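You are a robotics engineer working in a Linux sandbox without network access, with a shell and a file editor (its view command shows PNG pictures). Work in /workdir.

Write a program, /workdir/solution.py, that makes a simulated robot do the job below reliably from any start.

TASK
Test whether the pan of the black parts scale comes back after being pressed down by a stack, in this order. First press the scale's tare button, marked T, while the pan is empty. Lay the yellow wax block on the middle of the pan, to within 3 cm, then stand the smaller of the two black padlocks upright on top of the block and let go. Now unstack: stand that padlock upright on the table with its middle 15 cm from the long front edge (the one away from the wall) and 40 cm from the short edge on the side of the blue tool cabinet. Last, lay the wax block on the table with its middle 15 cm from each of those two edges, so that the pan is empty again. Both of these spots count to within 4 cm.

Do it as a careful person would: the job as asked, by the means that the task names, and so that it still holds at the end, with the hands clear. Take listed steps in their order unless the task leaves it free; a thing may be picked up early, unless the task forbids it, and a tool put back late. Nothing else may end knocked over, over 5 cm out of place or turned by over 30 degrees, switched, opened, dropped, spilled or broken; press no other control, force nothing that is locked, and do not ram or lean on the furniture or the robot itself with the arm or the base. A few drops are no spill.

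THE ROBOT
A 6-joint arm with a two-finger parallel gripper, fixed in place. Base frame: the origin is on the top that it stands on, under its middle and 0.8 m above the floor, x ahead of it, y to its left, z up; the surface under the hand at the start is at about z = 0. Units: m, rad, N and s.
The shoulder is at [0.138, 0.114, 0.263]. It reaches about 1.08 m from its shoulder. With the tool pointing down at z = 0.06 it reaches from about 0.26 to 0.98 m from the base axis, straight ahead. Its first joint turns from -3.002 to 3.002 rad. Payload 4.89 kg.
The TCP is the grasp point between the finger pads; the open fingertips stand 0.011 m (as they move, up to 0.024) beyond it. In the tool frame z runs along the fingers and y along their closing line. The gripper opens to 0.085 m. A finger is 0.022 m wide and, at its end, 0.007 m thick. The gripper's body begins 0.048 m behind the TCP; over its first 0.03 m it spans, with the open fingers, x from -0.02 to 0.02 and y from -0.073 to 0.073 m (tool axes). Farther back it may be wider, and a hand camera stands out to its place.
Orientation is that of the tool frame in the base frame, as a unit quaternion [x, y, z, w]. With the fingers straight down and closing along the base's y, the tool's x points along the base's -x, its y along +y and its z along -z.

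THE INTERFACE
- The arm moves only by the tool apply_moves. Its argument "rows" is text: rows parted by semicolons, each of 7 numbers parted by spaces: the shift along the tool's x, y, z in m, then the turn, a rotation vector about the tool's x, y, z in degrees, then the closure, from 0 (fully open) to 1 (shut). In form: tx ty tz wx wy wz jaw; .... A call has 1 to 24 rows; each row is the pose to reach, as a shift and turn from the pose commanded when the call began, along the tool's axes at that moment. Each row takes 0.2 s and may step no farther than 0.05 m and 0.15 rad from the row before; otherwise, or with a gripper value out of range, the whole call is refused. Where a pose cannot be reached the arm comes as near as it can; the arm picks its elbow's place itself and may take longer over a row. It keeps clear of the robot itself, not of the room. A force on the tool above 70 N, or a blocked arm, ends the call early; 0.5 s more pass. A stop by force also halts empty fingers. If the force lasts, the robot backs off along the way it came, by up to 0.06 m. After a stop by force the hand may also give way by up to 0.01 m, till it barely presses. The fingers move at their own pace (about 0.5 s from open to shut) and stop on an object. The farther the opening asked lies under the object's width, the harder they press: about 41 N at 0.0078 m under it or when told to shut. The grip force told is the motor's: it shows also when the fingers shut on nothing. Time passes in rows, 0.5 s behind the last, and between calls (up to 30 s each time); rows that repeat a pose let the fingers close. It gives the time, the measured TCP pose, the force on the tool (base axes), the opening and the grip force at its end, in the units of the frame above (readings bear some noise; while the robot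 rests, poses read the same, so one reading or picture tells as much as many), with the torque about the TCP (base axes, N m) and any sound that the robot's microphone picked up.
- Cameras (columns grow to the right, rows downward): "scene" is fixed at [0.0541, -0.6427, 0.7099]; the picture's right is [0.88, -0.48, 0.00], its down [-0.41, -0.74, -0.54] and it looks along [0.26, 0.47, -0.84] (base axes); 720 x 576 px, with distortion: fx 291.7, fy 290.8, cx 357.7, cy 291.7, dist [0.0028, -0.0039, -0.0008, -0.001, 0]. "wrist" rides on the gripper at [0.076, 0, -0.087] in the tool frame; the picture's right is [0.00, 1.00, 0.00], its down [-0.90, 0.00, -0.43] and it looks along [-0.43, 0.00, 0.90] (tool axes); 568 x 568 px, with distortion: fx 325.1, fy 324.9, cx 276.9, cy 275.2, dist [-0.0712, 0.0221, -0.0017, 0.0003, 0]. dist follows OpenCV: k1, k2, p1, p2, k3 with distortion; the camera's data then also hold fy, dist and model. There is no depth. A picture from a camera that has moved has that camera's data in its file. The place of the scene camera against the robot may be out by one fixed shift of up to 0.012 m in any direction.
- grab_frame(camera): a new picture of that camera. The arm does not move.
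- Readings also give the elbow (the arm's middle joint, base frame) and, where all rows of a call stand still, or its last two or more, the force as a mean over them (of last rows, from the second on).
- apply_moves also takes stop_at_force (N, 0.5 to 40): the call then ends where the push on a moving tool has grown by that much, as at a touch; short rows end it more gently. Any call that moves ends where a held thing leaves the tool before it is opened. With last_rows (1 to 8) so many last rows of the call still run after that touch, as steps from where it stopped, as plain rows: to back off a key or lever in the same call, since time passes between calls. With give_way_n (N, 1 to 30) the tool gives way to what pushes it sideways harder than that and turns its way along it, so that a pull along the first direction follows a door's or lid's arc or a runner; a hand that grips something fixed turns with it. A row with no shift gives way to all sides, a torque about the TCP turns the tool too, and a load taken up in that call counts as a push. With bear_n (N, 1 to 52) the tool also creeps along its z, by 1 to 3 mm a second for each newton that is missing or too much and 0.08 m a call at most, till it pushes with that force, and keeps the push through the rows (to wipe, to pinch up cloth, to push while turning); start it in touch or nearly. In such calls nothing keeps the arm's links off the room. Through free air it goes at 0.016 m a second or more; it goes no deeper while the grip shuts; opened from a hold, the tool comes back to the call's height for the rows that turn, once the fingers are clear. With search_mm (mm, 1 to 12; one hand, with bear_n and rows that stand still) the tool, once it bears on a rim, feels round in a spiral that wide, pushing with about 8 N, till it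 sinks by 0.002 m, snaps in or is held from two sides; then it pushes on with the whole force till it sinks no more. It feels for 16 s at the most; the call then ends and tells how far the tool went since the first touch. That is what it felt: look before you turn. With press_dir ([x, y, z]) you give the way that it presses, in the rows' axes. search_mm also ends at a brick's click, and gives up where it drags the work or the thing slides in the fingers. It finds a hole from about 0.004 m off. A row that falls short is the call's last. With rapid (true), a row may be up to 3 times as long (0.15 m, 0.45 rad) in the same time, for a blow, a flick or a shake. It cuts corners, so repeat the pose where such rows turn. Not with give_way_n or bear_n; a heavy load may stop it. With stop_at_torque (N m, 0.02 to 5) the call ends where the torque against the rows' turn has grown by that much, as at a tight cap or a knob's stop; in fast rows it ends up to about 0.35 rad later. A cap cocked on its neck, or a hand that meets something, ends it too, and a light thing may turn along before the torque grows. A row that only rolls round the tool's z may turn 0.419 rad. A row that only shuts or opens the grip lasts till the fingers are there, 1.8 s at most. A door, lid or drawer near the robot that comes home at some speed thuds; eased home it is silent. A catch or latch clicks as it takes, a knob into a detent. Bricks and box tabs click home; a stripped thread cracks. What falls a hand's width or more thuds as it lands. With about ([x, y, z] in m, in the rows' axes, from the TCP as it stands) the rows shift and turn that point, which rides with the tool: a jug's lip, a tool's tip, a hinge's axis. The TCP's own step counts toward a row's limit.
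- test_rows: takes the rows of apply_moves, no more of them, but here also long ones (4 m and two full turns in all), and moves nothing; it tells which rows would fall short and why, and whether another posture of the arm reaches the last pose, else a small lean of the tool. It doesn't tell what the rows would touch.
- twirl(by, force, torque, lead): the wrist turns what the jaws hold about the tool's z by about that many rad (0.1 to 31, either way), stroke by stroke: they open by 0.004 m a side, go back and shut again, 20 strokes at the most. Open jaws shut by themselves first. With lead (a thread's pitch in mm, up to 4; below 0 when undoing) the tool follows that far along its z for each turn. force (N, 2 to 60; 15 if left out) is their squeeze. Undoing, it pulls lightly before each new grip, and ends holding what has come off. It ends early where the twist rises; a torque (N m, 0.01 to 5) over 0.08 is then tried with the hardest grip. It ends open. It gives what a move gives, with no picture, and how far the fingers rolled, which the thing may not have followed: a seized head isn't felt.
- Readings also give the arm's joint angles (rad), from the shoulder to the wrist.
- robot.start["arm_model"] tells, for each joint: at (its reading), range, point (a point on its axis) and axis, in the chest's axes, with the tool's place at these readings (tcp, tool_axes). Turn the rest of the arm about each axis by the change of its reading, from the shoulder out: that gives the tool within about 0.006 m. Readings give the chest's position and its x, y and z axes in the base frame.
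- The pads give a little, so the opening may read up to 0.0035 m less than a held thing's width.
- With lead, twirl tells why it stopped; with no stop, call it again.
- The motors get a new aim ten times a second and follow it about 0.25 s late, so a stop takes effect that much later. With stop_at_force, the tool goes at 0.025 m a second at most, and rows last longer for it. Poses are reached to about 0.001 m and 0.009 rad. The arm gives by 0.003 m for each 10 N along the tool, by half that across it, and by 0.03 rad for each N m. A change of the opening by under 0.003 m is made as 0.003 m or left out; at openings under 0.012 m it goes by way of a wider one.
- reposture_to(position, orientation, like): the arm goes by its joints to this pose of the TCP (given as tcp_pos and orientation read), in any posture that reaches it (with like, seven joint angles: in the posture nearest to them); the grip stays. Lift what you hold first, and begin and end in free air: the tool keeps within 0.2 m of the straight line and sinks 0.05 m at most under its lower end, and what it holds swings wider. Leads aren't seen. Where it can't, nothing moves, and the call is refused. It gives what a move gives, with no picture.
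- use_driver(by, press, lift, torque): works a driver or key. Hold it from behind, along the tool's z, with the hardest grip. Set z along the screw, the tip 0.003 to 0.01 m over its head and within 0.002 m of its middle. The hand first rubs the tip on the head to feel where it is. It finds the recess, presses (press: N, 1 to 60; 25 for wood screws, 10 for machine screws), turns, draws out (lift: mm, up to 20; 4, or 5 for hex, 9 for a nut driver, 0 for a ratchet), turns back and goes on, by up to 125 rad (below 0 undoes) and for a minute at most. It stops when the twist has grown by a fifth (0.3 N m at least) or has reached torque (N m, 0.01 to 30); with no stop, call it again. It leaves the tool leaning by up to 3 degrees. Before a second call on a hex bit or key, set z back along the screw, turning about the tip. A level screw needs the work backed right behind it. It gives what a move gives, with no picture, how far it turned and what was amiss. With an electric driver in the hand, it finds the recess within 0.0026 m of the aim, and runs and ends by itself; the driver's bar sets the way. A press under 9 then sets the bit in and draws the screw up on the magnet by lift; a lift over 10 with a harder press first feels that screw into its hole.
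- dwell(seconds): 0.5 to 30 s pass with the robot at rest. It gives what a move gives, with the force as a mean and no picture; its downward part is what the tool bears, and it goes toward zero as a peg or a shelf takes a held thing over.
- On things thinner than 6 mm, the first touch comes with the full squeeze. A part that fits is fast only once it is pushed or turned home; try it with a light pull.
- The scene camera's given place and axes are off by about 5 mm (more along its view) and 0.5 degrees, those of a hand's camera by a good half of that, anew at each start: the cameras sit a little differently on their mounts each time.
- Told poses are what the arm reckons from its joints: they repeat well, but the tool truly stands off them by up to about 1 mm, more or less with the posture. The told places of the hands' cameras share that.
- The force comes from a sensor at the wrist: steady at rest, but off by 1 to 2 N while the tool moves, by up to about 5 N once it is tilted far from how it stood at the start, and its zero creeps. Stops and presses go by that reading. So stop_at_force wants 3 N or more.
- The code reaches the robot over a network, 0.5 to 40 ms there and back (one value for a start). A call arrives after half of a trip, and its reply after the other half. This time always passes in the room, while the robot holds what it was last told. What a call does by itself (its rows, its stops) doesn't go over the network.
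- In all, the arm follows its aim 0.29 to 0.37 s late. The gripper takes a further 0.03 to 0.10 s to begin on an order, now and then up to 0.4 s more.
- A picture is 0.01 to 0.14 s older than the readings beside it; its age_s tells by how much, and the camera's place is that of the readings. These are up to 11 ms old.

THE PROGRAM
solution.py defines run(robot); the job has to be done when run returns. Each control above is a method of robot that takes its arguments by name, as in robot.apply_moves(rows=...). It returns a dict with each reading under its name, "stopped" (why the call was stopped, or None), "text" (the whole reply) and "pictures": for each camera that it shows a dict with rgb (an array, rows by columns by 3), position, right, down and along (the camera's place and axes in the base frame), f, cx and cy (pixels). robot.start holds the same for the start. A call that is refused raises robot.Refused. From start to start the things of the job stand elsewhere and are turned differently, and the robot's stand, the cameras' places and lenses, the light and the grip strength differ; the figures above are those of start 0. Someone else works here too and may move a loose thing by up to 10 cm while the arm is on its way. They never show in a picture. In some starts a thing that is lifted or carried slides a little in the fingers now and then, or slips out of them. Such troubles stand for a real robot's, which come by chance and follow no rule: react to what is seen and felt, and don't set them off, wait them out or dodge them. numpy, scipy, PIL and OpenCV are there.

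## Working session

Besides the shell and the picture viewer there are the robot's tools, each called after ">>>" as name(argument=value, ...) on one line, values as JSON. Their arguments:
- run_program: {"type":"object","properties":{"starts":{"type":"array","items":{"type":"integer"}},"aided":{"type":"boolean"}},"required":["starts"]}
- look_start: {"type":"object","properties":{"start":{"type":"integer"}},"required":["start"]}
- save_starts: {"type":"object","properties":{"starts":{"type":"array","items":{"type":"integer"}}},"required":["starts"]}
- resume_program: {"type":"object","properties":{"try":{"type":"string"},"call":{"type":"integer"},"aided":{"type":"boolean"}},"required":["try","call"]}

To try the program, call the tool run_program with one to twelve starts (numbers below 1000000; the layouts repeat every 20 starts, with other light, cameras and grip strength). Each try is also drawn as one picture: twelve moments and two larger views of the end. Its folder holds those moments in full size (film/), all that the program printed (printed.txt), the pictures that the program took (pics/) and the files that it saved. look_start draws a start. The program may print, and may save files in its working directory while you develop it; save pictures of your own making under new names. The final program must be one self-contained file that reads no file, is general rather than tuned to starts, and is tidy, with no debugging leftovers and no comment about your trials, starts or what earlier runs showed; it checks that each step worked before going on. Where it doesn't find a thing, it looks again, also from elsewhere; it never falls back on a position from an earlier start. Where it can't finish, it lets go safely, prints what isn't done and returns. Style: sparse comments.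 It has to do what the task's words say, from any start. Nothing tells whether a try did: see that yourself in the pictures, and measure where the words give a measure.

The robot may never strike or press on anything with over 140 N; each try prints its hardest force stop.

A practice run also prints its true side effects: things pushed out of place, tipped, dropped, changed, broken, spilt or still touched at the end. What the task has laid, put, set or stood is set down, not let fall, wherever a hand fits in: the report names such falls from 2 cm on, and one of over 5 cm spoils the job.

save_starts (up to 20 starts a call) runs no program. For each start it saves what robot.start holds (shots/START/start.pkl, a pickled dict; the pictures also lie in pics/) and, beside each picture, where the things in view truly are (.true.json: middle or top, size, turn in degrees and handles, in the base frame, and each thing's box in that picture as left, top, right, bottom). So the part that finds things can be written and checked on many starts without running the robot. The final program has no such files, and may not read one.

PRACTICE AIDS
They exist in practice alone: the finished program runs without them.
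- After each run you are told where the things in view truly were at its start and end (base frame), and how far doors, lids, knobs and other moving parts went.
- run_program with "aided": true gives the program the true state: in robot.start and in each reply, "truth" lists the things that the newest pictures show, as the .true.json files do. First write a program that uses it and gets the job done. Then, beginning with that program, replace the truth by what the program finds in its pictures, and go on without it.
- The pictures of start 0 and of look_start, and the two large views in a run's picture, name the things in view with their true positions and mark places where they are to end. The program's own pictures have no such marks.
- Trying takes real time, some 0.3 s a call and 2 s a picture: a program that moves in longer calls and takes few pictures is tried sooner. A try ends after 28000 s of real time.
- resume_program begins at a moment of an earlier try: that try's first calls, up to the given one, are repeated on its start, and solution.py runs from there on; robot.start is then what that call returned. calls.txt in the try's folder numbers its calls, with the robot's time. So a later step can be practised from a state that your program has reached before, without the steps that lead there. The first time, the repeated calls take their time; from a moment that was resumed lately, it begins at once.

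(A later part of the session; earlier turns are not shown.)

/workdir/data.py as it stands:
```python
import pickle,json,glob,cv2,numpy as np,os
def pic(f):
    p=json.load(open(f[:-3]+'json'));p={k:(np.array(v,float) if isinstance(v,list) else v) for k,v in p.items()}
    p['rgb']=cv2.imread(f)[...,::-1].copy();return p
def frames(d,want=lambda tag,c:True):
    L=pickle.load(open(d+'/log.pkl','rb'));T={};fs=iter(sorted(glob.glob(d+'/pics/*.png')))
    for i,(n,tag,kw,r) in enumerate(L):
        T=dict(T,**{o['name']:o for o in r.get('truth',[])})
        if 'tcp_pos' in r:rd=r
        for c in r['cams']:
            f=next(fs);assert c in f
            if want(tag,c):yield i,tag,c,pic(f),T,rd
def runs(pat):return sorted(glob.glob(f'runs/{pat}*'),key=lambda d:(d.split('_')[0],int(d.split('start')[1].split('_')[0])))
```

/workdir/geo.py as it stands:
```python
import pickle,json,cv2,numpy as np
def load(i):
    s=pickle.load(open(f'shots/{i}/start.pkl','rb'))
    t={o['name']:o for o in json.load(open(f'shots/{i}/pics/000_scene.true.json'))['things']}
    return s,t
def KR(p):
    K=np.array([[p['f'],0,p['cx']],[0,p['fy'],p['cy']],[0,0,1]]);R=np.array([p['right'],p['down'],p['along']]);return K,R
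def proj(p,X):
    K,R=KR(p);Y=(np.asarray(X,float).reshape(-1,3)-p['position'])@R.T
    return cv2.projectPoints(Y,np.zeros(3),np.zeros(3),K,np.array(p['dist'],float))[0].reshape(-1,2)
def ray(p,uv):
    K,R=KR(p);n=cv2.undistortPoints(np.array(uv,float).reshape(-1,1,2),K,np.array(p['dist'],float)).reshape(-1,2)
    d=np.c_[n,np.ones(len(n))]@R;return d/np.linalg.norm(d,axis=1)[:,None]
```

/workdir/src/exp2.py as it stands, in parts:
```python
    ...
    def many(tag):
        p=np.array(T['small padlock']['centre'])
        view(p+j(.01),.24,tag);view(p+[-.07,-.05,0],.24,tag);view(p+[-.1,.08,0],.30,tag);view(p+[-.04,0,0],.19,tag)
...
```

View /workdir/v/pl.png

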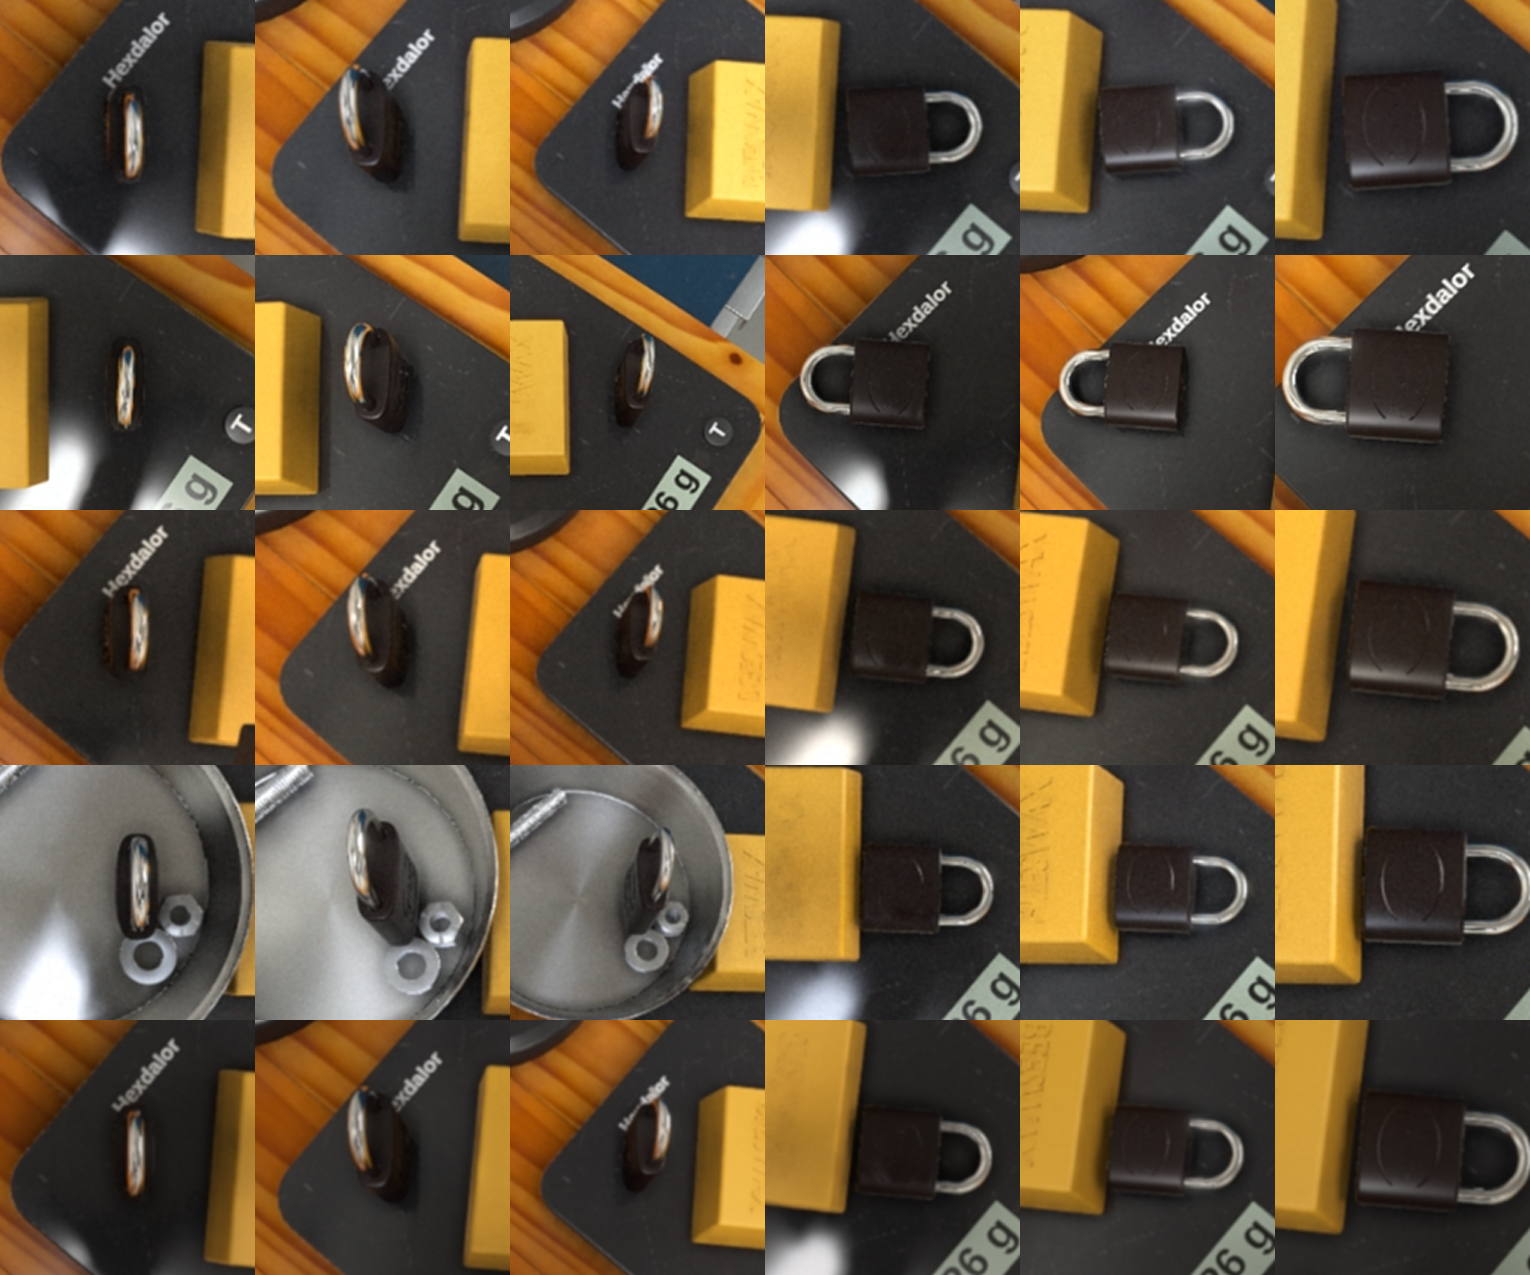

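```bash
cd /workdir; cat > src/head.py <<'E'
"""Tare the parts scale, stack the wax block and the small padlock on it, and unstack them."""
import itertools
from dataclasses import dataclass
from functools import cached_property

import cv2
import numpy as np
from scipy import ndimage, sparse
from scipy.sparse.csgraph import dijkstra
from scipy.spatial.transform import Rotation

UP = np.array([0.0, 0.0, 1.0])
DEG = np.pi / 180
OPEN = 0.085
CAMERA = np.array([0.076, 0.0, -0.087])
TILT = 27 * DEG                             # gains reach and lets the hand camera look straight down

TABLE = np.array([1.56, 0.87])
SCALE = np.array([0.170, 0.220, 0.018])
PAN = np.array([0.0, 0.018, 0.018])         # places on the scale, in its own frame
BUTTON = np.array([0.055, -0.086, 0.021])
DISPLAY = np.array([0.0, -0.086, 0.018])
WAX = np.array([0.086, 0.056, 0.028])
PADLOCK = np.array([0.038, 0.015, 0.033])
BIG_PADLOCK = np.array([0.050, 0.021, 0.037])

PADLOCK_SPOT = (0.40, 0.15)                 # from the cabinet's edge, from the front edge
WAX_SPOT = (0.15, 0.15)

# The ways a thing can rest: with its own z, y or x axis up.
UPRIGHT, FLAT, EDGEWISE = range(3)
STANCES = [np.eye(3), np.array([[1.0, 0, 0], [0, 0, -1], [0, 1, 0]]), np.array([[0.0, 0, -1], [0, 1, 0], [1, 0, 0]])]


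class Failed(Exception):
    pass


def wrap(angle):
    return (angle + np.pi) % (2 * np.pi) - np.pi


def direction(angle):
    return np.array([np.cos(angle), np.sin(angle), 0.0])


def turn_z(angle):
    c, s = np.cos(angle), np.sin(angle)
    return np.array([[c, -s, 0], [s, c, 0], [0, 0, 1]])


def apart(a, b):
    return np.hypot(a[0] - b[0], a[1] - b[1])


def ramp(value, zero, one):
    return np.clip((value - zero) / (one - zero), 0, 1)


def grid(*ranges):
    return np.stack(np.meshgrid(*ranges, indexing="ij"), -1).reshape(-1, len(ranges)).astype(float)


def placed(place, points):
    """Points of a thing in the base frame. A place is x, y, z of its foot and its yaw; there may be many."""
    place, points = np.asarray(place), np.asarray(points)
    x, y, z, yaw = place.T.reshape((4,) + place.shape[:-1] + (1,) * (points.ndim - 1))
    a, b, c = np.moveaxis(points, -1, 0)
    return np.stack([x + np.cos(yaw) * a - np.sin(yaw) * b, y + np.sin(yaw) * a + np.cos(yaw) * b, z + c], -1)


def local(place, points):
    return (points - place[:3]) @ turn_z(place[3])


def fingertip(opening):
    """How far the fingers stand beyond the TCP."""
    return np.sqrt(0.057 ** 2 - (opening / 2 - 0.005) ** 2) - 0.0325


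def hand_parts(opening):
    """Corners of the two fingers, their linkages and the palm, in the tool frame."""
    half, tip = opening / 2, fingertip(opening)
    finger = [(half, tip), (half + 0.007, tip), (half + 0.013, tip - 0.013),
              (half + 0.013, tip - 0.04), (half, tip - 0.04)]
    linkage = [(half + 0.003, tip - 0.04), (half + 0.032, tip - 0.043), (0.07, -0.075), (0.005, -0.085)]
    palm = [(-0.022, -0.048), (0.022, -0.048), (0.042, -0.08), (-0.042, -0.08)]
    return [np.array([(x, side * y, z) for x in (-width, width) for y, z in shape])
            for shape, width, sides in ((finger, 0.011, (-1, 1)), (linkage, 0.019, (-1, 1)), (palm, 0.02, (1,)))
            for side in sides]


@dataclass
class Thing:
    size: np.ndarray
    place: np.ndarray
    stance: int = UPRIGHT
    score: float = 0.0

    @property
    def extent(self):
        return np.abs(STANCES[self.stance] @ self.size)

    @property
    def centre(self):
        return self.place[:3] + self.extent[2] / 2 * UP

    @property
    def top(self):
        return self.place[2] + self.extent[2]

    def covers(self, points, margin=0.0):
        return np.all(np.abs(local(self.place, points)[..., :2]) < self.extent[:2] / 2 + margin, -1)

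E
cat > src/vision.py <<'E'

# ---------------------------------------------------------------- pictures

class View:
    """A picture redrawn as if its camera looked straight down. Its layers are NaN where nothing is seen."""

    def __init__(self, picture, shift=0.0, hand=(), focal=325, half=430):
        self.eye = np.array(picture["position"]) + shift
        self.focal, self.half = focal, half
        axes = np.array([picture["right"], picture["down"], picture["along"]])
        steps = np.arange(-half, half + 1) / focal
        rays = grid(steps, steps, [-1]).reshape(len(steps), len(steps), 3) @ axes.T
        source = self.through_lens(picture, rays).astype(np.float32)
        source[rays[..., 2] < 0.45 * np.linalg.norm(rays, axis=-1)] = -10
        image = np.ascontiguousarray(picture["rgb"], np.float32)
        clear = np.ones(image.shape[:2], np.uint8)
        for part in hand:
            corners = self.through_lens(picture, (part - self.eye) @ axes.T)
            cv2.fillConvexPoly(clear, cv2.convexHull(corners.astype(np.int32)), 0)
        clear = cv2.erode(clear, np.ones((7, 7), np.uint8), borderValue=0)
        self.seen = cv2.remap(clear, source, None, cv2.INTER_NEAREST) > 0
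        image = cv2.remap(image, source, None, cv2.INTER_LINEAR, borderMode=cv2.BORDER_REPLICATE)
        self.red, self.green, self.blue = cv2.split(cv2.GaussianBlur(image, (0, 0), 0.7))

    @staticmethod
    def through_lens(picture, rays):
        k1, k2, p1, p2, k3 = picture.get("dist", np.zeros(5))
        depth = np.maximum(rays[..., 2], 1e-3)
        x, y = rays[..., 0] / depth, rays[..., 1] / depth
        r2 = np.minimum(x * x + y * y, 4)
        radial = 1 + r2 * (k1 + r2 * (k2 + r2 * k3))
        x, y = (x * radial + 2 * p1 * x * y + p2 * (r2 + 2 * x * x),
                y * radial + 2 * p2 * x * y + p1 * (r2 + 2 * y * y))
        return np.stack([picture["cx"] + picture["f"] * x, picture["cy"] + picture.get("fy", picture["f"]) * y], -1)

    def pixel_size(self, z):
        return (self.eye[2] - z) / self.focal

    def pixels(self, points):
        return (points[..., :2] - self.eye[:2]) / self.pixel_size(points[..., 2:]) + self.half

    def sample(self, layer, points, order=1):
        where = np.moveaxis(self.pixels(points), -1, 0)
        return ndimage.map_coordinates(getattr(self, layer), where, order=order, cval=np.nan)

    def masked(self, values):
        return np.where(self.seen, values, np.nan).astype(np.float32)

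    @cached_property
    def warm(self):
        """1 on wood and wax, 0 on all that is grey, black or blue."""
        chroma = self.red - self.blue
        return self.masked(ramp(chroma / (self.red + 10), 0.2, 0.42) * ramp(chroma, 15, 50))

    @cached_property
    def level(self):
        wood = self.red[self.warm > 0.9]
        return np.percentile(wood, 70) if wood.size > 500 else 200.0

    @cached_property
    def cold(self):
        return 1 - self.warm

    @cached_property
    def light(self):
        return self.masked(np.log(self.green + 20))

    @cached_property
    def vivid(self):
        return self.masked(0.5 * np.log(np.maximum(self.red - self.blue, 0) + 40))

    @cached_property
    def yellow(self):
        return self.masked((self.green - self.blue) / np.maximum(self.red - self.blue, 30))

    @cached_property
    def steel_blue(self):
        return self.masked((self.red < 0.65 * self.blue) & (self.green > 0.62 * self.red + 0.38 * self.blue)
                           & (self.green < self.blue) & (self.blue > 30))

    @cached_property
    def dark(self):
        return self.masked(ramp(np.maximum(self.red, 2 * self.blue - self.red) / self.level, 0.55, 0.32))

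    @cached_property
    def dim(self):
        return self.masked(-np.log(self.red / self.level + 0.2))

    @cached_property
    def glint(self):
        """1 on thin bright metal."""
        millimetre = 0.001 / self.pixel_size(0.04)
        blue = cv2.GaussianBlur(np.minimum(self.blue, self.green), (0, 0), 1.1 * millimetre)
        disc = cv2.getStructuringElement(cv2.MORPH_ELLIPSE, (int(11 * millimetre) | 1,) * 2)
        return self.masked(np.tanh(cv2.morphologyEx(blue, cv2.MORPH_TOPHAT, disc) / (0.35 * self.level)))


def mean_seen(values, least=0.6):
    """Mean over the last axis, marked down if less than the given share of it is seen."""
    return np.nansum(values, -1) / np.maximum(np.isfinite(values).sum(-1), least * values.shape[-1])


def climb(score, start, step, halvings=4):
    """Pattern search for the best parameters nearby; score rates many sets of them at once."""
    moves = grid(*[(0, -size, size) if size else (0,) for size in step])
    for _ in range(40):
        values = score(start + moves)
        best = np.argmax(values)
        start = start + moves[best]
        if best == 0:
            moves, halvings = moves / 2, halvings - 1
            if not halvings:
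                break
    return start, values[best]


def outline(corners, flat=None, count=64):
    """Points round a convex body whose corners appear at flat, with their outward normals."""
    flat = corners[:, :2] if flat is None else flat
    ring = cv2.convexHull(flat.astype(np.float32), returnPoints=False)[:, 0]
    ring = np.r_[ring, ring[0]]
    sides = np.diff(flat[ring], axis=0)
    lengths = np.linalg.norm(sides, axis=1)
    run = np.r_[0, np.cumsum(lengths)]
    along = (np.arange(count) + 0.5) / count * run[-1]
    side = np.searchsorted(run, along) - 1
    points = np.column_stack([np.interp(along, run, values) for values in corners[ring].T])
    return points, np.c_[sides[side, 1], -sides[side, 0], np.zeros(count)] / lengths[side, None]


def rectangle(size, centre=(0, 0, 0)):
    return grid((-size[0] / 2, size[0] / 2), (-size[1] / 2, size[1] / 2), [0]) + centre


def drop(view, layer, places, edge, band):
    """How much a layer falls from inside to outside at each point of an outline."""
    points, normals = edge
    offsets = band * np.array([-1, -0.6, -0.25, 0.25, 0.6, 1])
    values = view.sample(layer, placed(places, points[:, None] + offsets[:, None] * normals[:, None]))
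    return values[..., :3].mean(-1) - values[..., 3:].mean(-1)


def find_rectangles(view, layers, size, z, cell, count):
    """Places where some layer falls across all four sides of a level rectangle at height z."""
    shrink = min(view.pixel_size(z) / cell, 1)
    images = [cv2.resize(getattr(view, name), None, fx=shrink, fy=shrink, interpolation=cv2.INTER_AREA)
              for name in layers]
    width = len(images[0])
    cell = view.pixel_size(z) * len(view.seen) / width
    middle = (width - 1) / 2
    best, best_yaw = np.zeros((2, width, width), np.float32)
    a, b = (int(round(length / 2 / cell)) for length in size[:2])
    for yaw in range(0, 180, 5):
        turn = cv2.getRotationMatrix2D((middle, middle), -yaw, 1)
        sides = np.zeros((4, width, width), np.float32)
        for image in images:
            turned = cv2.warpAffine(image, turn, (width, width), borderValue=np.nan)
            for axis, reach, box in ((0, a, (2 * b - 1, 1)), (1, b, (1, 2 * a - 1))):
                fall = np.nan_to_num(np.roll(turned, 1, axis) - np.roll(turned, -1, axis))
                fall = cv2.blur(np.clip(fall, -0.25, 0.25), box)
                for k, sign in enumerate((1, -1)):
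                    sides[2 * axis + k] = np.maximum(sides[2 * axis + k], sign * np.roll(fall, -sign * reach, axis))
        score = cv2.warpAffine(np.prod(sides + 0.01, 0) ** 0.25, turn, (width, width),
                               flags=cv2.WARP_INVERSE_MAP | cv2.INTER_LINEAR)
        best_yaw[score > best] = yaw * DEG
        best = np.maximum(best, score)
    peaks = np.argwhere((best == ndimage.maximum_filter(best, b)) & (best > 0.02))
    peaks = peaks[np.argsort(-best[tuple(peaks.T)])[:count]]
    return [np.r_[view.eye[:2] + (peak - middle) * cell, z, best_yaw[tuple(peak)]] for peak in peaks]


def camera_shift(shots):
    """Where the hand camera truly sits against its told place (tool axes), from how it sees the open fingers."""
    cases = []
    for picture, position, axes, opening in shots:
        view = View(picture)
        for finger in hand_parts(opening)[:2]:
            corners = position + finger @ axes.T
            cases.append((view, axes, outline(corners, view.pixels(corners))))
    shift = np.zeros(3)
    for band in (0.008, 0.003, 0.001):
        def score(shifts):
            return sum(mean_seen(drop(view, "cold", np.c_[-shifts @ axes.T, np.zeros(len(shifts))], edge, band))
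                       for view, axes, edge in cases)
        shift, _ = climb(score, shift, [band / 3] * 3, 3)
    return shift if np.linalg.norm(shift) < 0.012 else np.zeros(3)


# ---------------------------------------------------------------- finding things

@dataclass
class Table:
    """Placed at its front corner by the cabinet, x along the front edge; back is the sign of y toward the wall."""
    place: np.ndarray
    back: float

    def point(self, from_side, from_front):
        return placed(self.place, [from_side, self.back * from_front, 0.0])

    def inset(self, points):
        """How far points lie inside the edges."""
        inside = local(self.place, points)[..., :2] * [1, self.back]
        return np.minimum(inside, TABLE - inside).min(-1)


def find_table(view):
    steps = np.arange(-1.6, 1.6, 0.02)
    floor = grid(steps, steps, [0])
    wood = ndimage.binary_opening((view.sample("warm", floor) > 0.7).reshape(len(steps), -1), iterations=2)
    if wood.sum() < 300:
        return None
    edge = outline(rectangle(TABLE), count=120)
    offsets = np.arange(-0.4, 0.41, 0.08)
    guesses = grid(offsets, offsets, [0], np.arange(0, 180, 7.5) * DEG) + np.r_[np.median(floor[wood.ravel()], 0), 0]

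    def score(places, band):
        return mean_seen(drop(view, "warm", places, edge, band), 1)

    place = guesses[np.argmax(score(guesses, 0.15))]
    for band in (0.15, 0.05):
        place, fit = climb(lambda places: score(places, band), place, [0.02, 0.02, 0, 2 * DEG])
    beyond = grid(TABLE[0] / 2 + np.arange(0.05, 0.6, 0.02), np.arange(-0.9, 0.91, 0.02), [0])
    blue = {end: np.nan_to_num(view.sample("steel_blue", placed(place, beyond * [end, 1, 1]))) for end in (1, -1)}
    end = max(blue, key=lambda key: blue[key].sum())
    if fit < 0.25 or blue[end].mean() < 0.03:
        return None
    wall = np.sign(blue[end] @ beyond[:, 1])                # the cabinet stands against the wall
    corner = placed(place, [end * TABLE[0] / 2, -wall * TABLE[1] / 2, 0])
    return Table(np.r_[corner, place[3] + np.pi * (end > 0)], -wall * end)


def fit_table(views, table):
    """Fits the two edges at the corner; also tells how clearly the fainter one shows."""
    along = np.linspace(0.02, 0.6, 50)
    points = np.r_[grid(along, [0], [0]), grid([0], table.back * along, [0])]
    edge = points, np.repeat([[0, -table.back, 0], [-1, 0, 0]], len(along), 0)

    def clearness(places, band):
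        falls = np.stack([drop(view, "warm", places, edge, band) for view in views], -1)
        return mean_seen(falls, 0.001).reshape(len(places), 2, -1).mean(-1)

    place = table.place
    for band in (0.08, 0.03, 0.01, 0.004):
        place, _ = climb(lambda places: clearness(places, band).sum(1), place, [band / 3, band / 3, 0, band / 3], 3)
    return Table(place, table.back), clearness(place[None], 0.008).min()


def fit_scale(views, place):
    """Fits the outline, then turns the scale so that its display and its T are where they show."""
    arc = np.array([direction(angle) for angle in np.arange(0, 360, 15) * DEG])
    corners = rectangle(SCALE - 0.036, [0, 0, SCALE[2] - 0.002])[:, None] + 0.018 * arc
    edge = outline(corners.reshape(-1, 3), count=100)
    for band in (0.012, 0.004):
        def score(places):
            return mean_seen(np.concatenate([drop(view, "cold", places, edge, band) for view in views], -1),
                             0.5 / len(views))
        place, fit = climb(score, place, [band / 3, band / 3, 0, band * 3])
    display = outline(rectangle([0.06, 0.024], DISPLAY))
    letter = BUTTON + np.r_[grid([-0.002, 0, 0.002], [0.003], [0]), grid([0], [-0.003, -0.001, 0.001], [0])]

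    def marks(place):
        lit = [drop(view, "light", place, display, 0.004) for view in views]
        white = [view.sample("light", placed(place, letter))
                 - np.median(view.sample("light", placed(place, BUTTON + 0.0065 * arc))) for view in views]
        return min(mean_seen(np.concatenate(values), 0.05) for values in (lit, white))

    place = max((place, place + [0, 0, 0, np.pi]), key=marks)
    return Thing(SCALE, place, score=fit * ramp(marks(place), 0, 0.15))


def find_scale(view):
    places = find_rectangles(view, ["cold"], SCALE, SCALE[2], 0.005, 2)
    return [fit_scale([view], place * [1, 1, 0, 1]) for place in places]


def fit_wax(views, wax, free_height=False):
    """Fits the top face. The score is near 1 for a plain yellow face with an edge all round."""
    size = wax.extent - [0.002, 0.002, 0.0005]
    edge = outline(rectangle(size, size[2] * UP))

    def falls(view, places, width):
        band = width * view.pixel_size(wax.top)
        return np.maximum(drop(view, "light", places, edge, band), drop(view, "vivid", places, edge, band))

    place = wax.place
    for width in (6, 3):
        def score(places):
            return sum(mean_seen(np.arcsinh(falls(view, places, width) / 0.1)) for view in views)
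        place, _ = climb(score, place, [0.0015, 0.0015, 0.002 * free_height, 2 * DEG], 3)
    face = placed(place, grid(np.linspace(-0.42, 0.42, 11), np.linspace(-0.4, 0.4, 7), [1]) * size)
    scores = []
    for view in views:
        hue = view.sample("yellow", face)
        if np.isfinite(hue).mean() < 0.5:
            scores.append(0.0)
            continue
        wood = np.median(np.r_[view.yellow[view.warm > 0.9], 0.55])
        edged = mean_seen(ramp(falls(view, place, 4), 0.02, 0.1), 0.8)
        scores.append(edged * ramp(np.nanpercentile(hue, 15) - wood, -0.04, 0.03)
                      * ramp(np.nanmean(view.sample("warm", face)), 0.3, 0.6))
    return Thing(WAX, place, wax.stance, min(scores))


def find_wax(view, support, stances=(UPRIGHT,), floors=(0.0, SCALE[2])):
    found = []
    for stance, floor in itertools.product(stances, floors):
        extent = np.abs(STANCES[stance] @ WAX)
        for place in find_rectangles(view, ["light", "vivid"], extent - 0.002, floor + extent[2], 0.0025, 4):
            place[2] = floor
            if support(placed(place, rectangle(extent))).max() >= floor >= support(placed(place, rectangle(extent))).min():
                found.append(fit_wax([view], Thing(WAX, place, stance)))
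    return found


def padlock_shape(size, stance):
    """Points on the body's skin, inside the body and along the shackle, in the frame of the place."""
    width, thickness, height = size
    angles = np.arange(0, 360, 15) * DEG
    section = np.c_[np.cos(angles), np.sin(angles)]
    section = np.sign(section) * np.abs(section) ** 0.55 * [width / 2, thickness / 2]
    skin = np.array([(x, y, z) for z in (-height / 2, height / 2) for x, y in section])
    if stance == FLAT:
        core = grid([-0.36, 0, 0.36], [0.3], [-0.38, 0, 0.38]) * size
    else:
        core = grid([-0.3, 0, 0.3], [-0.36, 0.36], [-0.3, 0.3]) * size
    radius = 0.305 * width
    angles = np.linspace(0, np.pi, 9)
    shackle = np.c_[radius * np.cos(angles), 0 * angles, height / 2 + radius * (0.66 + np.sin(angles))]
    if stance == UPRIGHT:
        shackle = shackle[1:-1]
    else:
        shackle = np.r_[shackle, grid([-radius, radius], [0], [height / 2 + 0.3 * radius])]
    lift = np.abs(STANCES[stance] @ size)[2] / 2 * UP
    return [points @ STANCES[stance].T + lift for points in (skin, core, shackle)]


def fit_padlock(views, padlock, free_height=False):
    """Fits the dark body, its outline and the bright shackle. On a dark ground the outline adds nothing."""
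    skin, core, shackle = padlock_shape(padlock.size, padlock.stance)
    place = padlock.place
    for band in (0.004, 0.002):
        edges = [outline(skin, view.pixels(placed(place, skin)), 40) for view in views]

        def scores(places):
            return np.array([(mean_seen(np.tanh(drop(view, "dim", places, edge, band) / 0.7), 0.8)
                              + mean_seen(view.sample("glint", placed(places, shackle)), 0.8))
                             * ramp(mean_seen(view.sample("dark", placed(places, core)), 0.8), 0.1, 0.6)
                             for view, edge in zip(views, edges)])
        place, _ = climb(lambda places: scores(places).mean(0), place,
                         [band / 2, band / 2, 0.002 * free_height, 5 * DEG], 3)
    return Thing(padlock.size, place, padlock.stance, scores(place[None]).mean())


def find_padlocks(views, support, middle, reach, count=4):
    """The best fits of the small padlock, in any stance, round a point."""
    steps = np.arange(-reach, reach, 0.003)
    spots = grid(middle[0] + steps, middle[1] + steps, [0])
    spots[:, 2] = support(spots)
    spots = spots[spots[:, 2] >= 0]
    near = grid([-0.005, 0.005], [-0.005, 0.005], [0.012])
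    darkness = np.concatenate([view.sample("dark", spots[:, None] + near, 0) for view in views], -1)
    spots = spots[mean_seen(darkness, 0.5) > 0.45]
    found = []
    for stance in range(3) if len(spots) else ():
        _, core, shackle = padlock_shape(PADLOCK, stance)
        yaws = np.arange(0, 180 if stance == UPRIGHT else 360, 12) * DEG
        scores = np.array([sum(mean_seen(view.sample("glint", spots[:, None] + shackle @ turn_z(yaw).T, 0), 1)
                               * ramp(mean_seen(view.sample("dark", spots[:, None] + core @ turn_z(yaw).T, 0), 1), 0.1, 0.7)
                               for view in views) for yaw in yaws])
        best = scores.max(0)
        for _ in range(count):
            k = np.argmax(best)
            if best[k] < 0.15 * len(views):
                break
            found.append(fit_padlock(views, Thing(PADLOCK, np.r_[spots[k], yaws[scores[:, k].argmax()]], stance)))
            best[np.linalg.norm(spots - spots[k], axis=1) < 0.012] = 0
    return found


def best_of(things, least):
    best = max(things, key=lambda thing: thing.score, default=None)
    return best if best is not None and best.score >= least else None
E
cat > ev.py <<'E'
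import time,sys
exec(open('src/head.py').read()+open('src/vision.py').read())
from data import *
from geo import load
np.set_printoptions(precision=1,suppress=True,linewidth=200)
def shot(p,rd):return p,np.array(rd['tcp_pos']),Rotation.from_quat(rd['orientation']).as_matrix(),rd['grip_width']
def mk(s,shift):
    p,pos,R,w=s;return View(p,R@shift,[pos+q@R.T for q in hand_parts(w)])
def corner(T):return np.array(T['wooden table top']['top'])+.78*direction(-45*DEG)-.435*direction(45*DEG)
def err(t,o,sym=180):return np.r_[(t.centre-o['centre'])*1000,(t.place[3]/DEG-o['yaw']+sym/2)%sym-sym/2]
def calib(d):
    f=d+'/shift.npy'
    if not os.path.exists(f):np.save(f,camera_shift([shot(p,rd) for i,tag,c,p,T,rd in list(frames(d,lambda t,c:c=='wrist'))[:5]]))
    return np.load(f)
def supp(T,wax=True):
    tb=Table(np.r_[corner(T),135*DEG],-1);sc=Thing(SCALE,np.r_[np.array(T['parts scale pan']['top'][:2])-.0127,0,-45*DEG]);w=T['wax block']
    w=Thing(WAX,np.r_[w['centre'][:2],w['foot_top_z'][0],w['yaw']*DEG])
    return lambda P:np.where(w.covers(P)&wax,w.top,np.where(sc.covers(P),.018,np.where(tb.inset(P)>0,0,-1.)))
E
cat > e1.py <<'E'
from ev import *
out=[]
for i in range(60):
    s,T=load(i);v=View(s['pictures']['scene'],focal=110);t=find_table(v)
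    if t is None:print(i,'none');continue
    out.append(np.r_[(t.place[:2]-corner(T)[:2])*1000,wrap(t.place[3]-135*DEG)/DEG,t.back])
out=np.array(out);print(out.min(0),out.max(0),out.std(0))
for d in runs('003')+runs('007'):
    t0=time.time();F=list(frames(d,lambda t,c:t in('start','survey','corner','scale','button')));T=F[-1][4]
    tb=find_table(View(F[0][3],focal=110));sh=calib(d);V=[mk(shot(f[3],f[5]),sh) for f in F[1:]]
    tb,q=fit_table(V,tb);s=best_of(find_scale(V[-2]),0);s0=best_of(find_scale(mk(shot(F[-2][3],F[-2][5]),0*sh)),0)
    print(d[5:],sh*1000,'table',(tb.place[:2]-corner(T)[:2])*1000,'%.2f %.2f'%(wrap(tb.place[3]-135*DEG)/DEG,q),'scale',err(s,T['parts scale'],360),'%.2f'%s.score,'raw',err(s0,T['parts scale'],360)[:2],'%.1f'%(time.time()-t0))
E
python3 e1.py
```

```text
4 none
8 none
14 none
16 none
19 none
21 none
27 none
34 none
35 none
36 none
37 none
41 none
44 none
51 none
56 none
57 none
[-132.  -104.1   -1.5   -1. ] [ 80.4 132.    0.8  -1. ] [33.9 35.   0.4  0. ]
003_start0 [ 3.3  4.2 -2. ] table [-2.7 -5.3] -0.26 0.85 scale [ 0.4 -3.9  0.  -0.3] 0.96 raw [ 5.  -3.8] 1.9
003_start1 [9.2 2.9 0.9] table [-2.5 -6. ] -0.32 0.69 scale [ 5.8  0.8  0.  -0.2] 0.00 raw [-3.7 -3.1] 1.9
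003_start2 [-2.8  1.2  5.3] table [-1.2  1.3] 0.02 0.96 scale [ 1.4 -0.6  0.  -0.2] 0.53 raw [-0.4 -2.6] 1.6
003_start3 [ 5.8 -2.6  2.2] table [-1.  -1.6] 0.07 0.70 scale [-201.8  128.5    0.   179.2] 0.10 raw [-158.7  165.1] 2.0Traceback (most recent call last):
  File "/workdir/e1.py", line 11, in <module>
    tb,q=fit_table(V,tb);s=best_of(find_scale(V[-2]),0);s0=best_of(find_scale(mk(shot(F[-2][3],F[-2][5]),0*sh)),0)
         ~~~~~~~~~^^^^^^
  File "<string>", line 349, in fit_table
AttributeError: 'NoneType' object has no attribute 'back'
```

```bash
cd /workdir && ls && cat src/head.py && cat src/arm.py
```

```text
data.py
e1.py
ev.py
fake.py
geo.py
info.py
inhand.py
kin.py
mont.py
pics
runs
shots
show.py
solution.py
src
start0
t1.py
t2.py
v
"""Tare the parts scale, stack the wax block and the small padlock on it, and unstack them."""
import itertools
from dataclasses import dataclass
from functools import cached_property

import cv2
import numpy as np
from scipy import ndimage, sparse
from scipy.sparse.csgraph import dijkstra
from scipy.spatial.transform import Rotation

UP = np.array([0.0, 0.0, 1.0])
DEG = np.pi / 180
OPEN = 0.085
CAMERA = np.array([0.076, 0.0, -0.087])
TILT = 27 * DEG                             # gains reach and lets the hand camera look straight down

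TABLE = np.array([1.56, 0.87])
SCALE = np.array([0.170, 0.220, 0.018])
PAN = np.array([0.0, 0.018, 0.018])         # places on the scale, in its own frame
BUTTON = np.array([0.055, -0.086, 0.021])
DISPLAY = np.array([0.0, -0.086, 0.018])
WAX = np.array([0.086, 0.056, 0.028])
PADLOCK = np.array([0.038, 0.015, 0.033])
BIG_PADLOCK = np.array([0.050, 0.021, 0.037])

PADLOCK_SPOT = (0.40, 0.15)                 # from the cabinet's edge, from the front edge
WAX_SPOT = (0.15, 0.15)

# The ways a thing can rest: with its own z, y or x axis up.
UPRIGHT, FLAT, EDGEWISE = range(3)
STANCES = [np.eye(3), np.array([[1.0, 0, 0], [0, 0, -1], [0, 1, 0]]), np.array([[0.0, 0, -1], [0, 1, 0], [1, 0, 0]])]


class Failed(Exception):
    pass


def wrap(angle):
    return (angle + np.pi) % (2 * np.pi) - np.pi


def direction(angle):
    return np.array([np.cos(angle), np.sin(angle), 0.0])


def turn_z(angle):
    c, s = np.cos(angle), np.sin(angle)
    return np.array([[c, -s, 0], [s, c, 0], [0, 0, 1]])


def apart(a, b):
    return np.hypot(a[0] - b[0], a[1] - b[1])


def ramp(value, zero, one):
    return np.clip((value - zero) / (one - zero), 0, 1)


def grid(*ranges):
    return np.stack(np.meshgrid(*ranges, indexing="ij"), -1).reshape(-1, len(ranges)).astype(float)


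def placed(place, points):
    """Points of a thing in the base frame. A place is x, y, z of its foot and its yaw; there may be many."""
    place, points = np.asarray(place), np.asarray(points)
    x, y, z, yaw = place.T.reshape((4,) + place.shape[:-1] + (1,) * (points.ndim - 1))
    a, b, c = np.moveaxis(points, -1, 0)
    return np.stack([x + np.cos(yaw) * a - np.sin(yaw) * b, y + np.sin(yaw) * a + np.cos(yaw) * b, z + c], -1)


def local(place, points):
    return (points - place[:3]) @ turn_z(place[3])


def fingertip(opening):
    """How far the fingers stand beyond the TCP."""
    return np.sqrt(0.057 ** 2 - (opening / 2 - 0.005) ** 2) - 0.0325


def hand_parts(opening):
    """Corners of the two fingers, their linkages and the palm, in the tool frame."""
    half, tip = opening / 2, fingertip(opening)
    finger = [(half, tip), (half + 0.007, tip), (half + 0.013, tip - 0.013),
              (half + 0.013, tip - 0.04), (half, tip - 0.04)]
    linkage = [(half + 0.003, tip - 0.04), (half + 0.032, tip - 0.043), (0.07, -0.075), (0.005, -0.085)]
    palm = [(-0.022, -0.048), (0.022, -0.048), (0.042, -0.08), (-0.042, -0.08)]
    return [np.array([(x, side * y, z) for x in (-width, width) for y, z in shape])
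            for shape, width, sides in ((finger, 0.011, (-1, 1)), (linkage, 0.019, (-1, 1)), (palm, 0.02, (1,)))
            for side in sides]


@dataclass
class Thing:
    size: np.ndarray
    place: np.ndarray
    stance: int = UPRIGHT
    score: float = 0.0

    @property
    def extent(self):
        return np.abs(STANCES[self.stance] @ self.size)

    @property
    def centre(self):
        return self.place[:3] + self.extent[2] / 2 * UP

    @property
    def top(self):
        return self.place[2] + self.extent[2]

    def covers(self, points, margin=0.0):
        return np.all(np.abs(local(self.place, points)[..., :2]) < self.extent[:2] / 2 + margin, -1)


# ---------------------------------------------------------------- arm

def tool_axes(pose):
    """A pose is x, y, z, heading (the camera's side), tilt (fingers toward it) and lean."""
    heading, tilt, lean = pose[3:]
    return Rotation.from_euler("ZXY", [heading, lean, -tilt]).as_matrix() * [1, -1, -1]


def at_height(pose, z):
    return np.r_[pose[:2], z, pose[3:]]


class Arm:
    def __init__(self, robot):
        self.robot = robot
        self.reading = robot.start
        self.opening = OPEN
        model = robot.start["arm_model"]
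        point, axis = np.array(model["point"]), np.array(model["axis"])
        self.hub = point[0] + robot.start["chest position"]
        self.upper = np.linalg.norm(np.cross(point[3] - point[1], axis[1]))
        self.fore = np.linalg.norm(np.cross(point[4] - point[3], axis[1]))
        self.side = (point[5] - point[0]) @ axis[1]
        self.neck = (point[5] - model["tcp"]) @ axis[5]
        self.hand = (model["tcp"] - point[5]) @ axis[6]
        self.limits = np.array(model["range"])[[0, 1, 3, 4, 5, 6]]

    @property
    def position(self):
        return np.array(self.reading["tcp_pos"])

    @property
    def axes(self):
        return Rotation.from_quat(self.reading["orientation"]).as_matrix()

    @property
    def pose(self):
        heading, lean, tilt = Rotation.from_matrix(self.axes * [1, -1, -1]).as_euler("ZXY")
        joints = self.reading["joint angles"]
        middle = joints[0] + np.pi - joints[6]
        return np.r_[self.position, middle + wrap(heading - middle), -tilt, lean]

    def joints(self, pose):
        """The six joint angles with the elbow up, or None beyond reach."""
        x, _, z = tool_axes(pose).T
        wrist = pose[:3] - self.hand * z - self.hub
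        radius = np.hypot(wrist[0], wrist[1])
        if radius <= self.side:
            return None
        base = np.arctan2(wrist[1], wrist[0]) - np.arcsin(self.side / radius)
        wrist, x, z = np.array([wrist, x, z]) @ turn_z(base)
        neck = np.array([-z[2], 0, z[0]]) / np.hypot(z[0], z[2])
        out, _, up = wrist - self.neck * neck
        c = (out ** 2 + up ** 2 - self.upper ** 2 - self.fore ** 2) / (2 * self.upper * self.fore)
        if abs(c) > 1:
            return None
        elbow = np.arccos(c)
        shoulder = np.arctan2(out, up) - np.arctan2(self.fore * np.sin(elbow), self.upper + self.fore * c)
        pitch = shoulder + elbow + np.arctan2(neck[2], neck[0])
        roll = np.arctan2(np.linalg.det([-neck, x, z]), -neck @ x)
        return np.array([base, shoulder, elbow, pitch, np.arccos(z[1]), roll])

    def reaches(self, pose, spare=1.0):
        joints = self.joints(pose)
        margin = spare * np.array([0.1, 0.1, 0.24, 0.3, 0.1, 0.06])
        return joints is not None and bool(np.all(joints > self.limits[:, 0] + margin)
                                           and np.all(joints < self.limits[:, 1] - margin))

    def unwound(self, pose):
        """The same pose with the heading counted as the last joint has to turn."""
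        joints = self.joints(pose)
        middle = joints[0] + np.pi - joints[5]
        return np.r_[pose[:3], middle + wrap(pose[3] - middle), pose[4:]]

    def passable(self, route):
        roll = None
        for pose in self.steps(route)[1:]:
            if not self.reaches(pose, 0.2):
                return False
            roll, before = self.joints(pose)[5], roll
            if before is not None and abs(roll - before) > 1:
                return False
        return True

    @staticmethod
    def steps(route, pace=1.0):
        """One pose for each row along the route, easing in and out of every leg."""
        poses = []
        for a, b in zip(route, route[1:]):
            length = max(np.linalg.norm(b[:3] - a[:3]) / 0.04, np.abs(b[3:] - a[3:]).sum() / 0.13) / pace
            if length < 0.005:
                continue
            count = int(np.ceil(length + 1.5))
            speed = np.minimum(np.minimum(np.arange(count), np.arange(count)[::-1]) + 0.7, 2.0)
            poses += [a + (b - a) * share for share in np.cumsum(speed) / speed.sum()]
        return poses or [route[-1]]

    def follow(self, poses, **options):
        """Runs the rows; tells why they were stopped, if they were."""
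        for first in range(0, len(poses), 24):
            position, axes = self.position, self.axes
            rows = [np.r_[(pose[:3] - position) @ axes,
                          Rotation.from_matrix(axes.T @ tool_axes(pose)).as_rotvec(degrees=True),
                          1 - self.opening / OPEN] for pose in poses[first:first + 24]]
            text = "; ".join(" ".join(f"{value:.5f}" for value in row) for row in rows)
            self.reading = self.robot.apply_moves(rows=text, **options)
            if self.reading["stopped"]:
                return self.reading["stopped"]
        return None

    def line(self, pose, pace=1.0, **options):
        return self.follow(self.steps([self.pose, self.unwound(pose)], pace), **options)

    def inward(self, pose):
        """The pose drawn to a distance from the base at which the hand turns freely."""
        offset = pose[:2] - self.hub[:2]
        radius = np.linalg.norm(offset)
        drawn = np.r_[self.hub[:2] + offset * np.clip(radius, 0.48, 0.7) / radius, pose[2:]]
        drawn[3] += 0.15 * self.joints(pose)[5]
        return drawn

    def travel(self, pose, height):
        """Up to the given height at least, across, and down to the pose."""
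        start, pose = self.pose, self.unwound(pose)
        a, b = at_height(start, max(start[2], height)), at_height(pose, max(pose[2], height))
        for via in ([], [self.inward(b)], [self.inward(a)], [self.inward(a), self.inward(b)]):
            route = [start, a, *via, b, pose]
            if self.passable(route):
                return self.follow(self.steps(route))
        raise Failed("the arm has no way to where it is needed")

    def grip(self, opening):
        self.opening = opening
        self.reading = self.robot.apply_moves(rows=f"0 0 0 0 0 0 {1 - opening / OPEN:.4f}")
        return self.reading["grip_width"]
```

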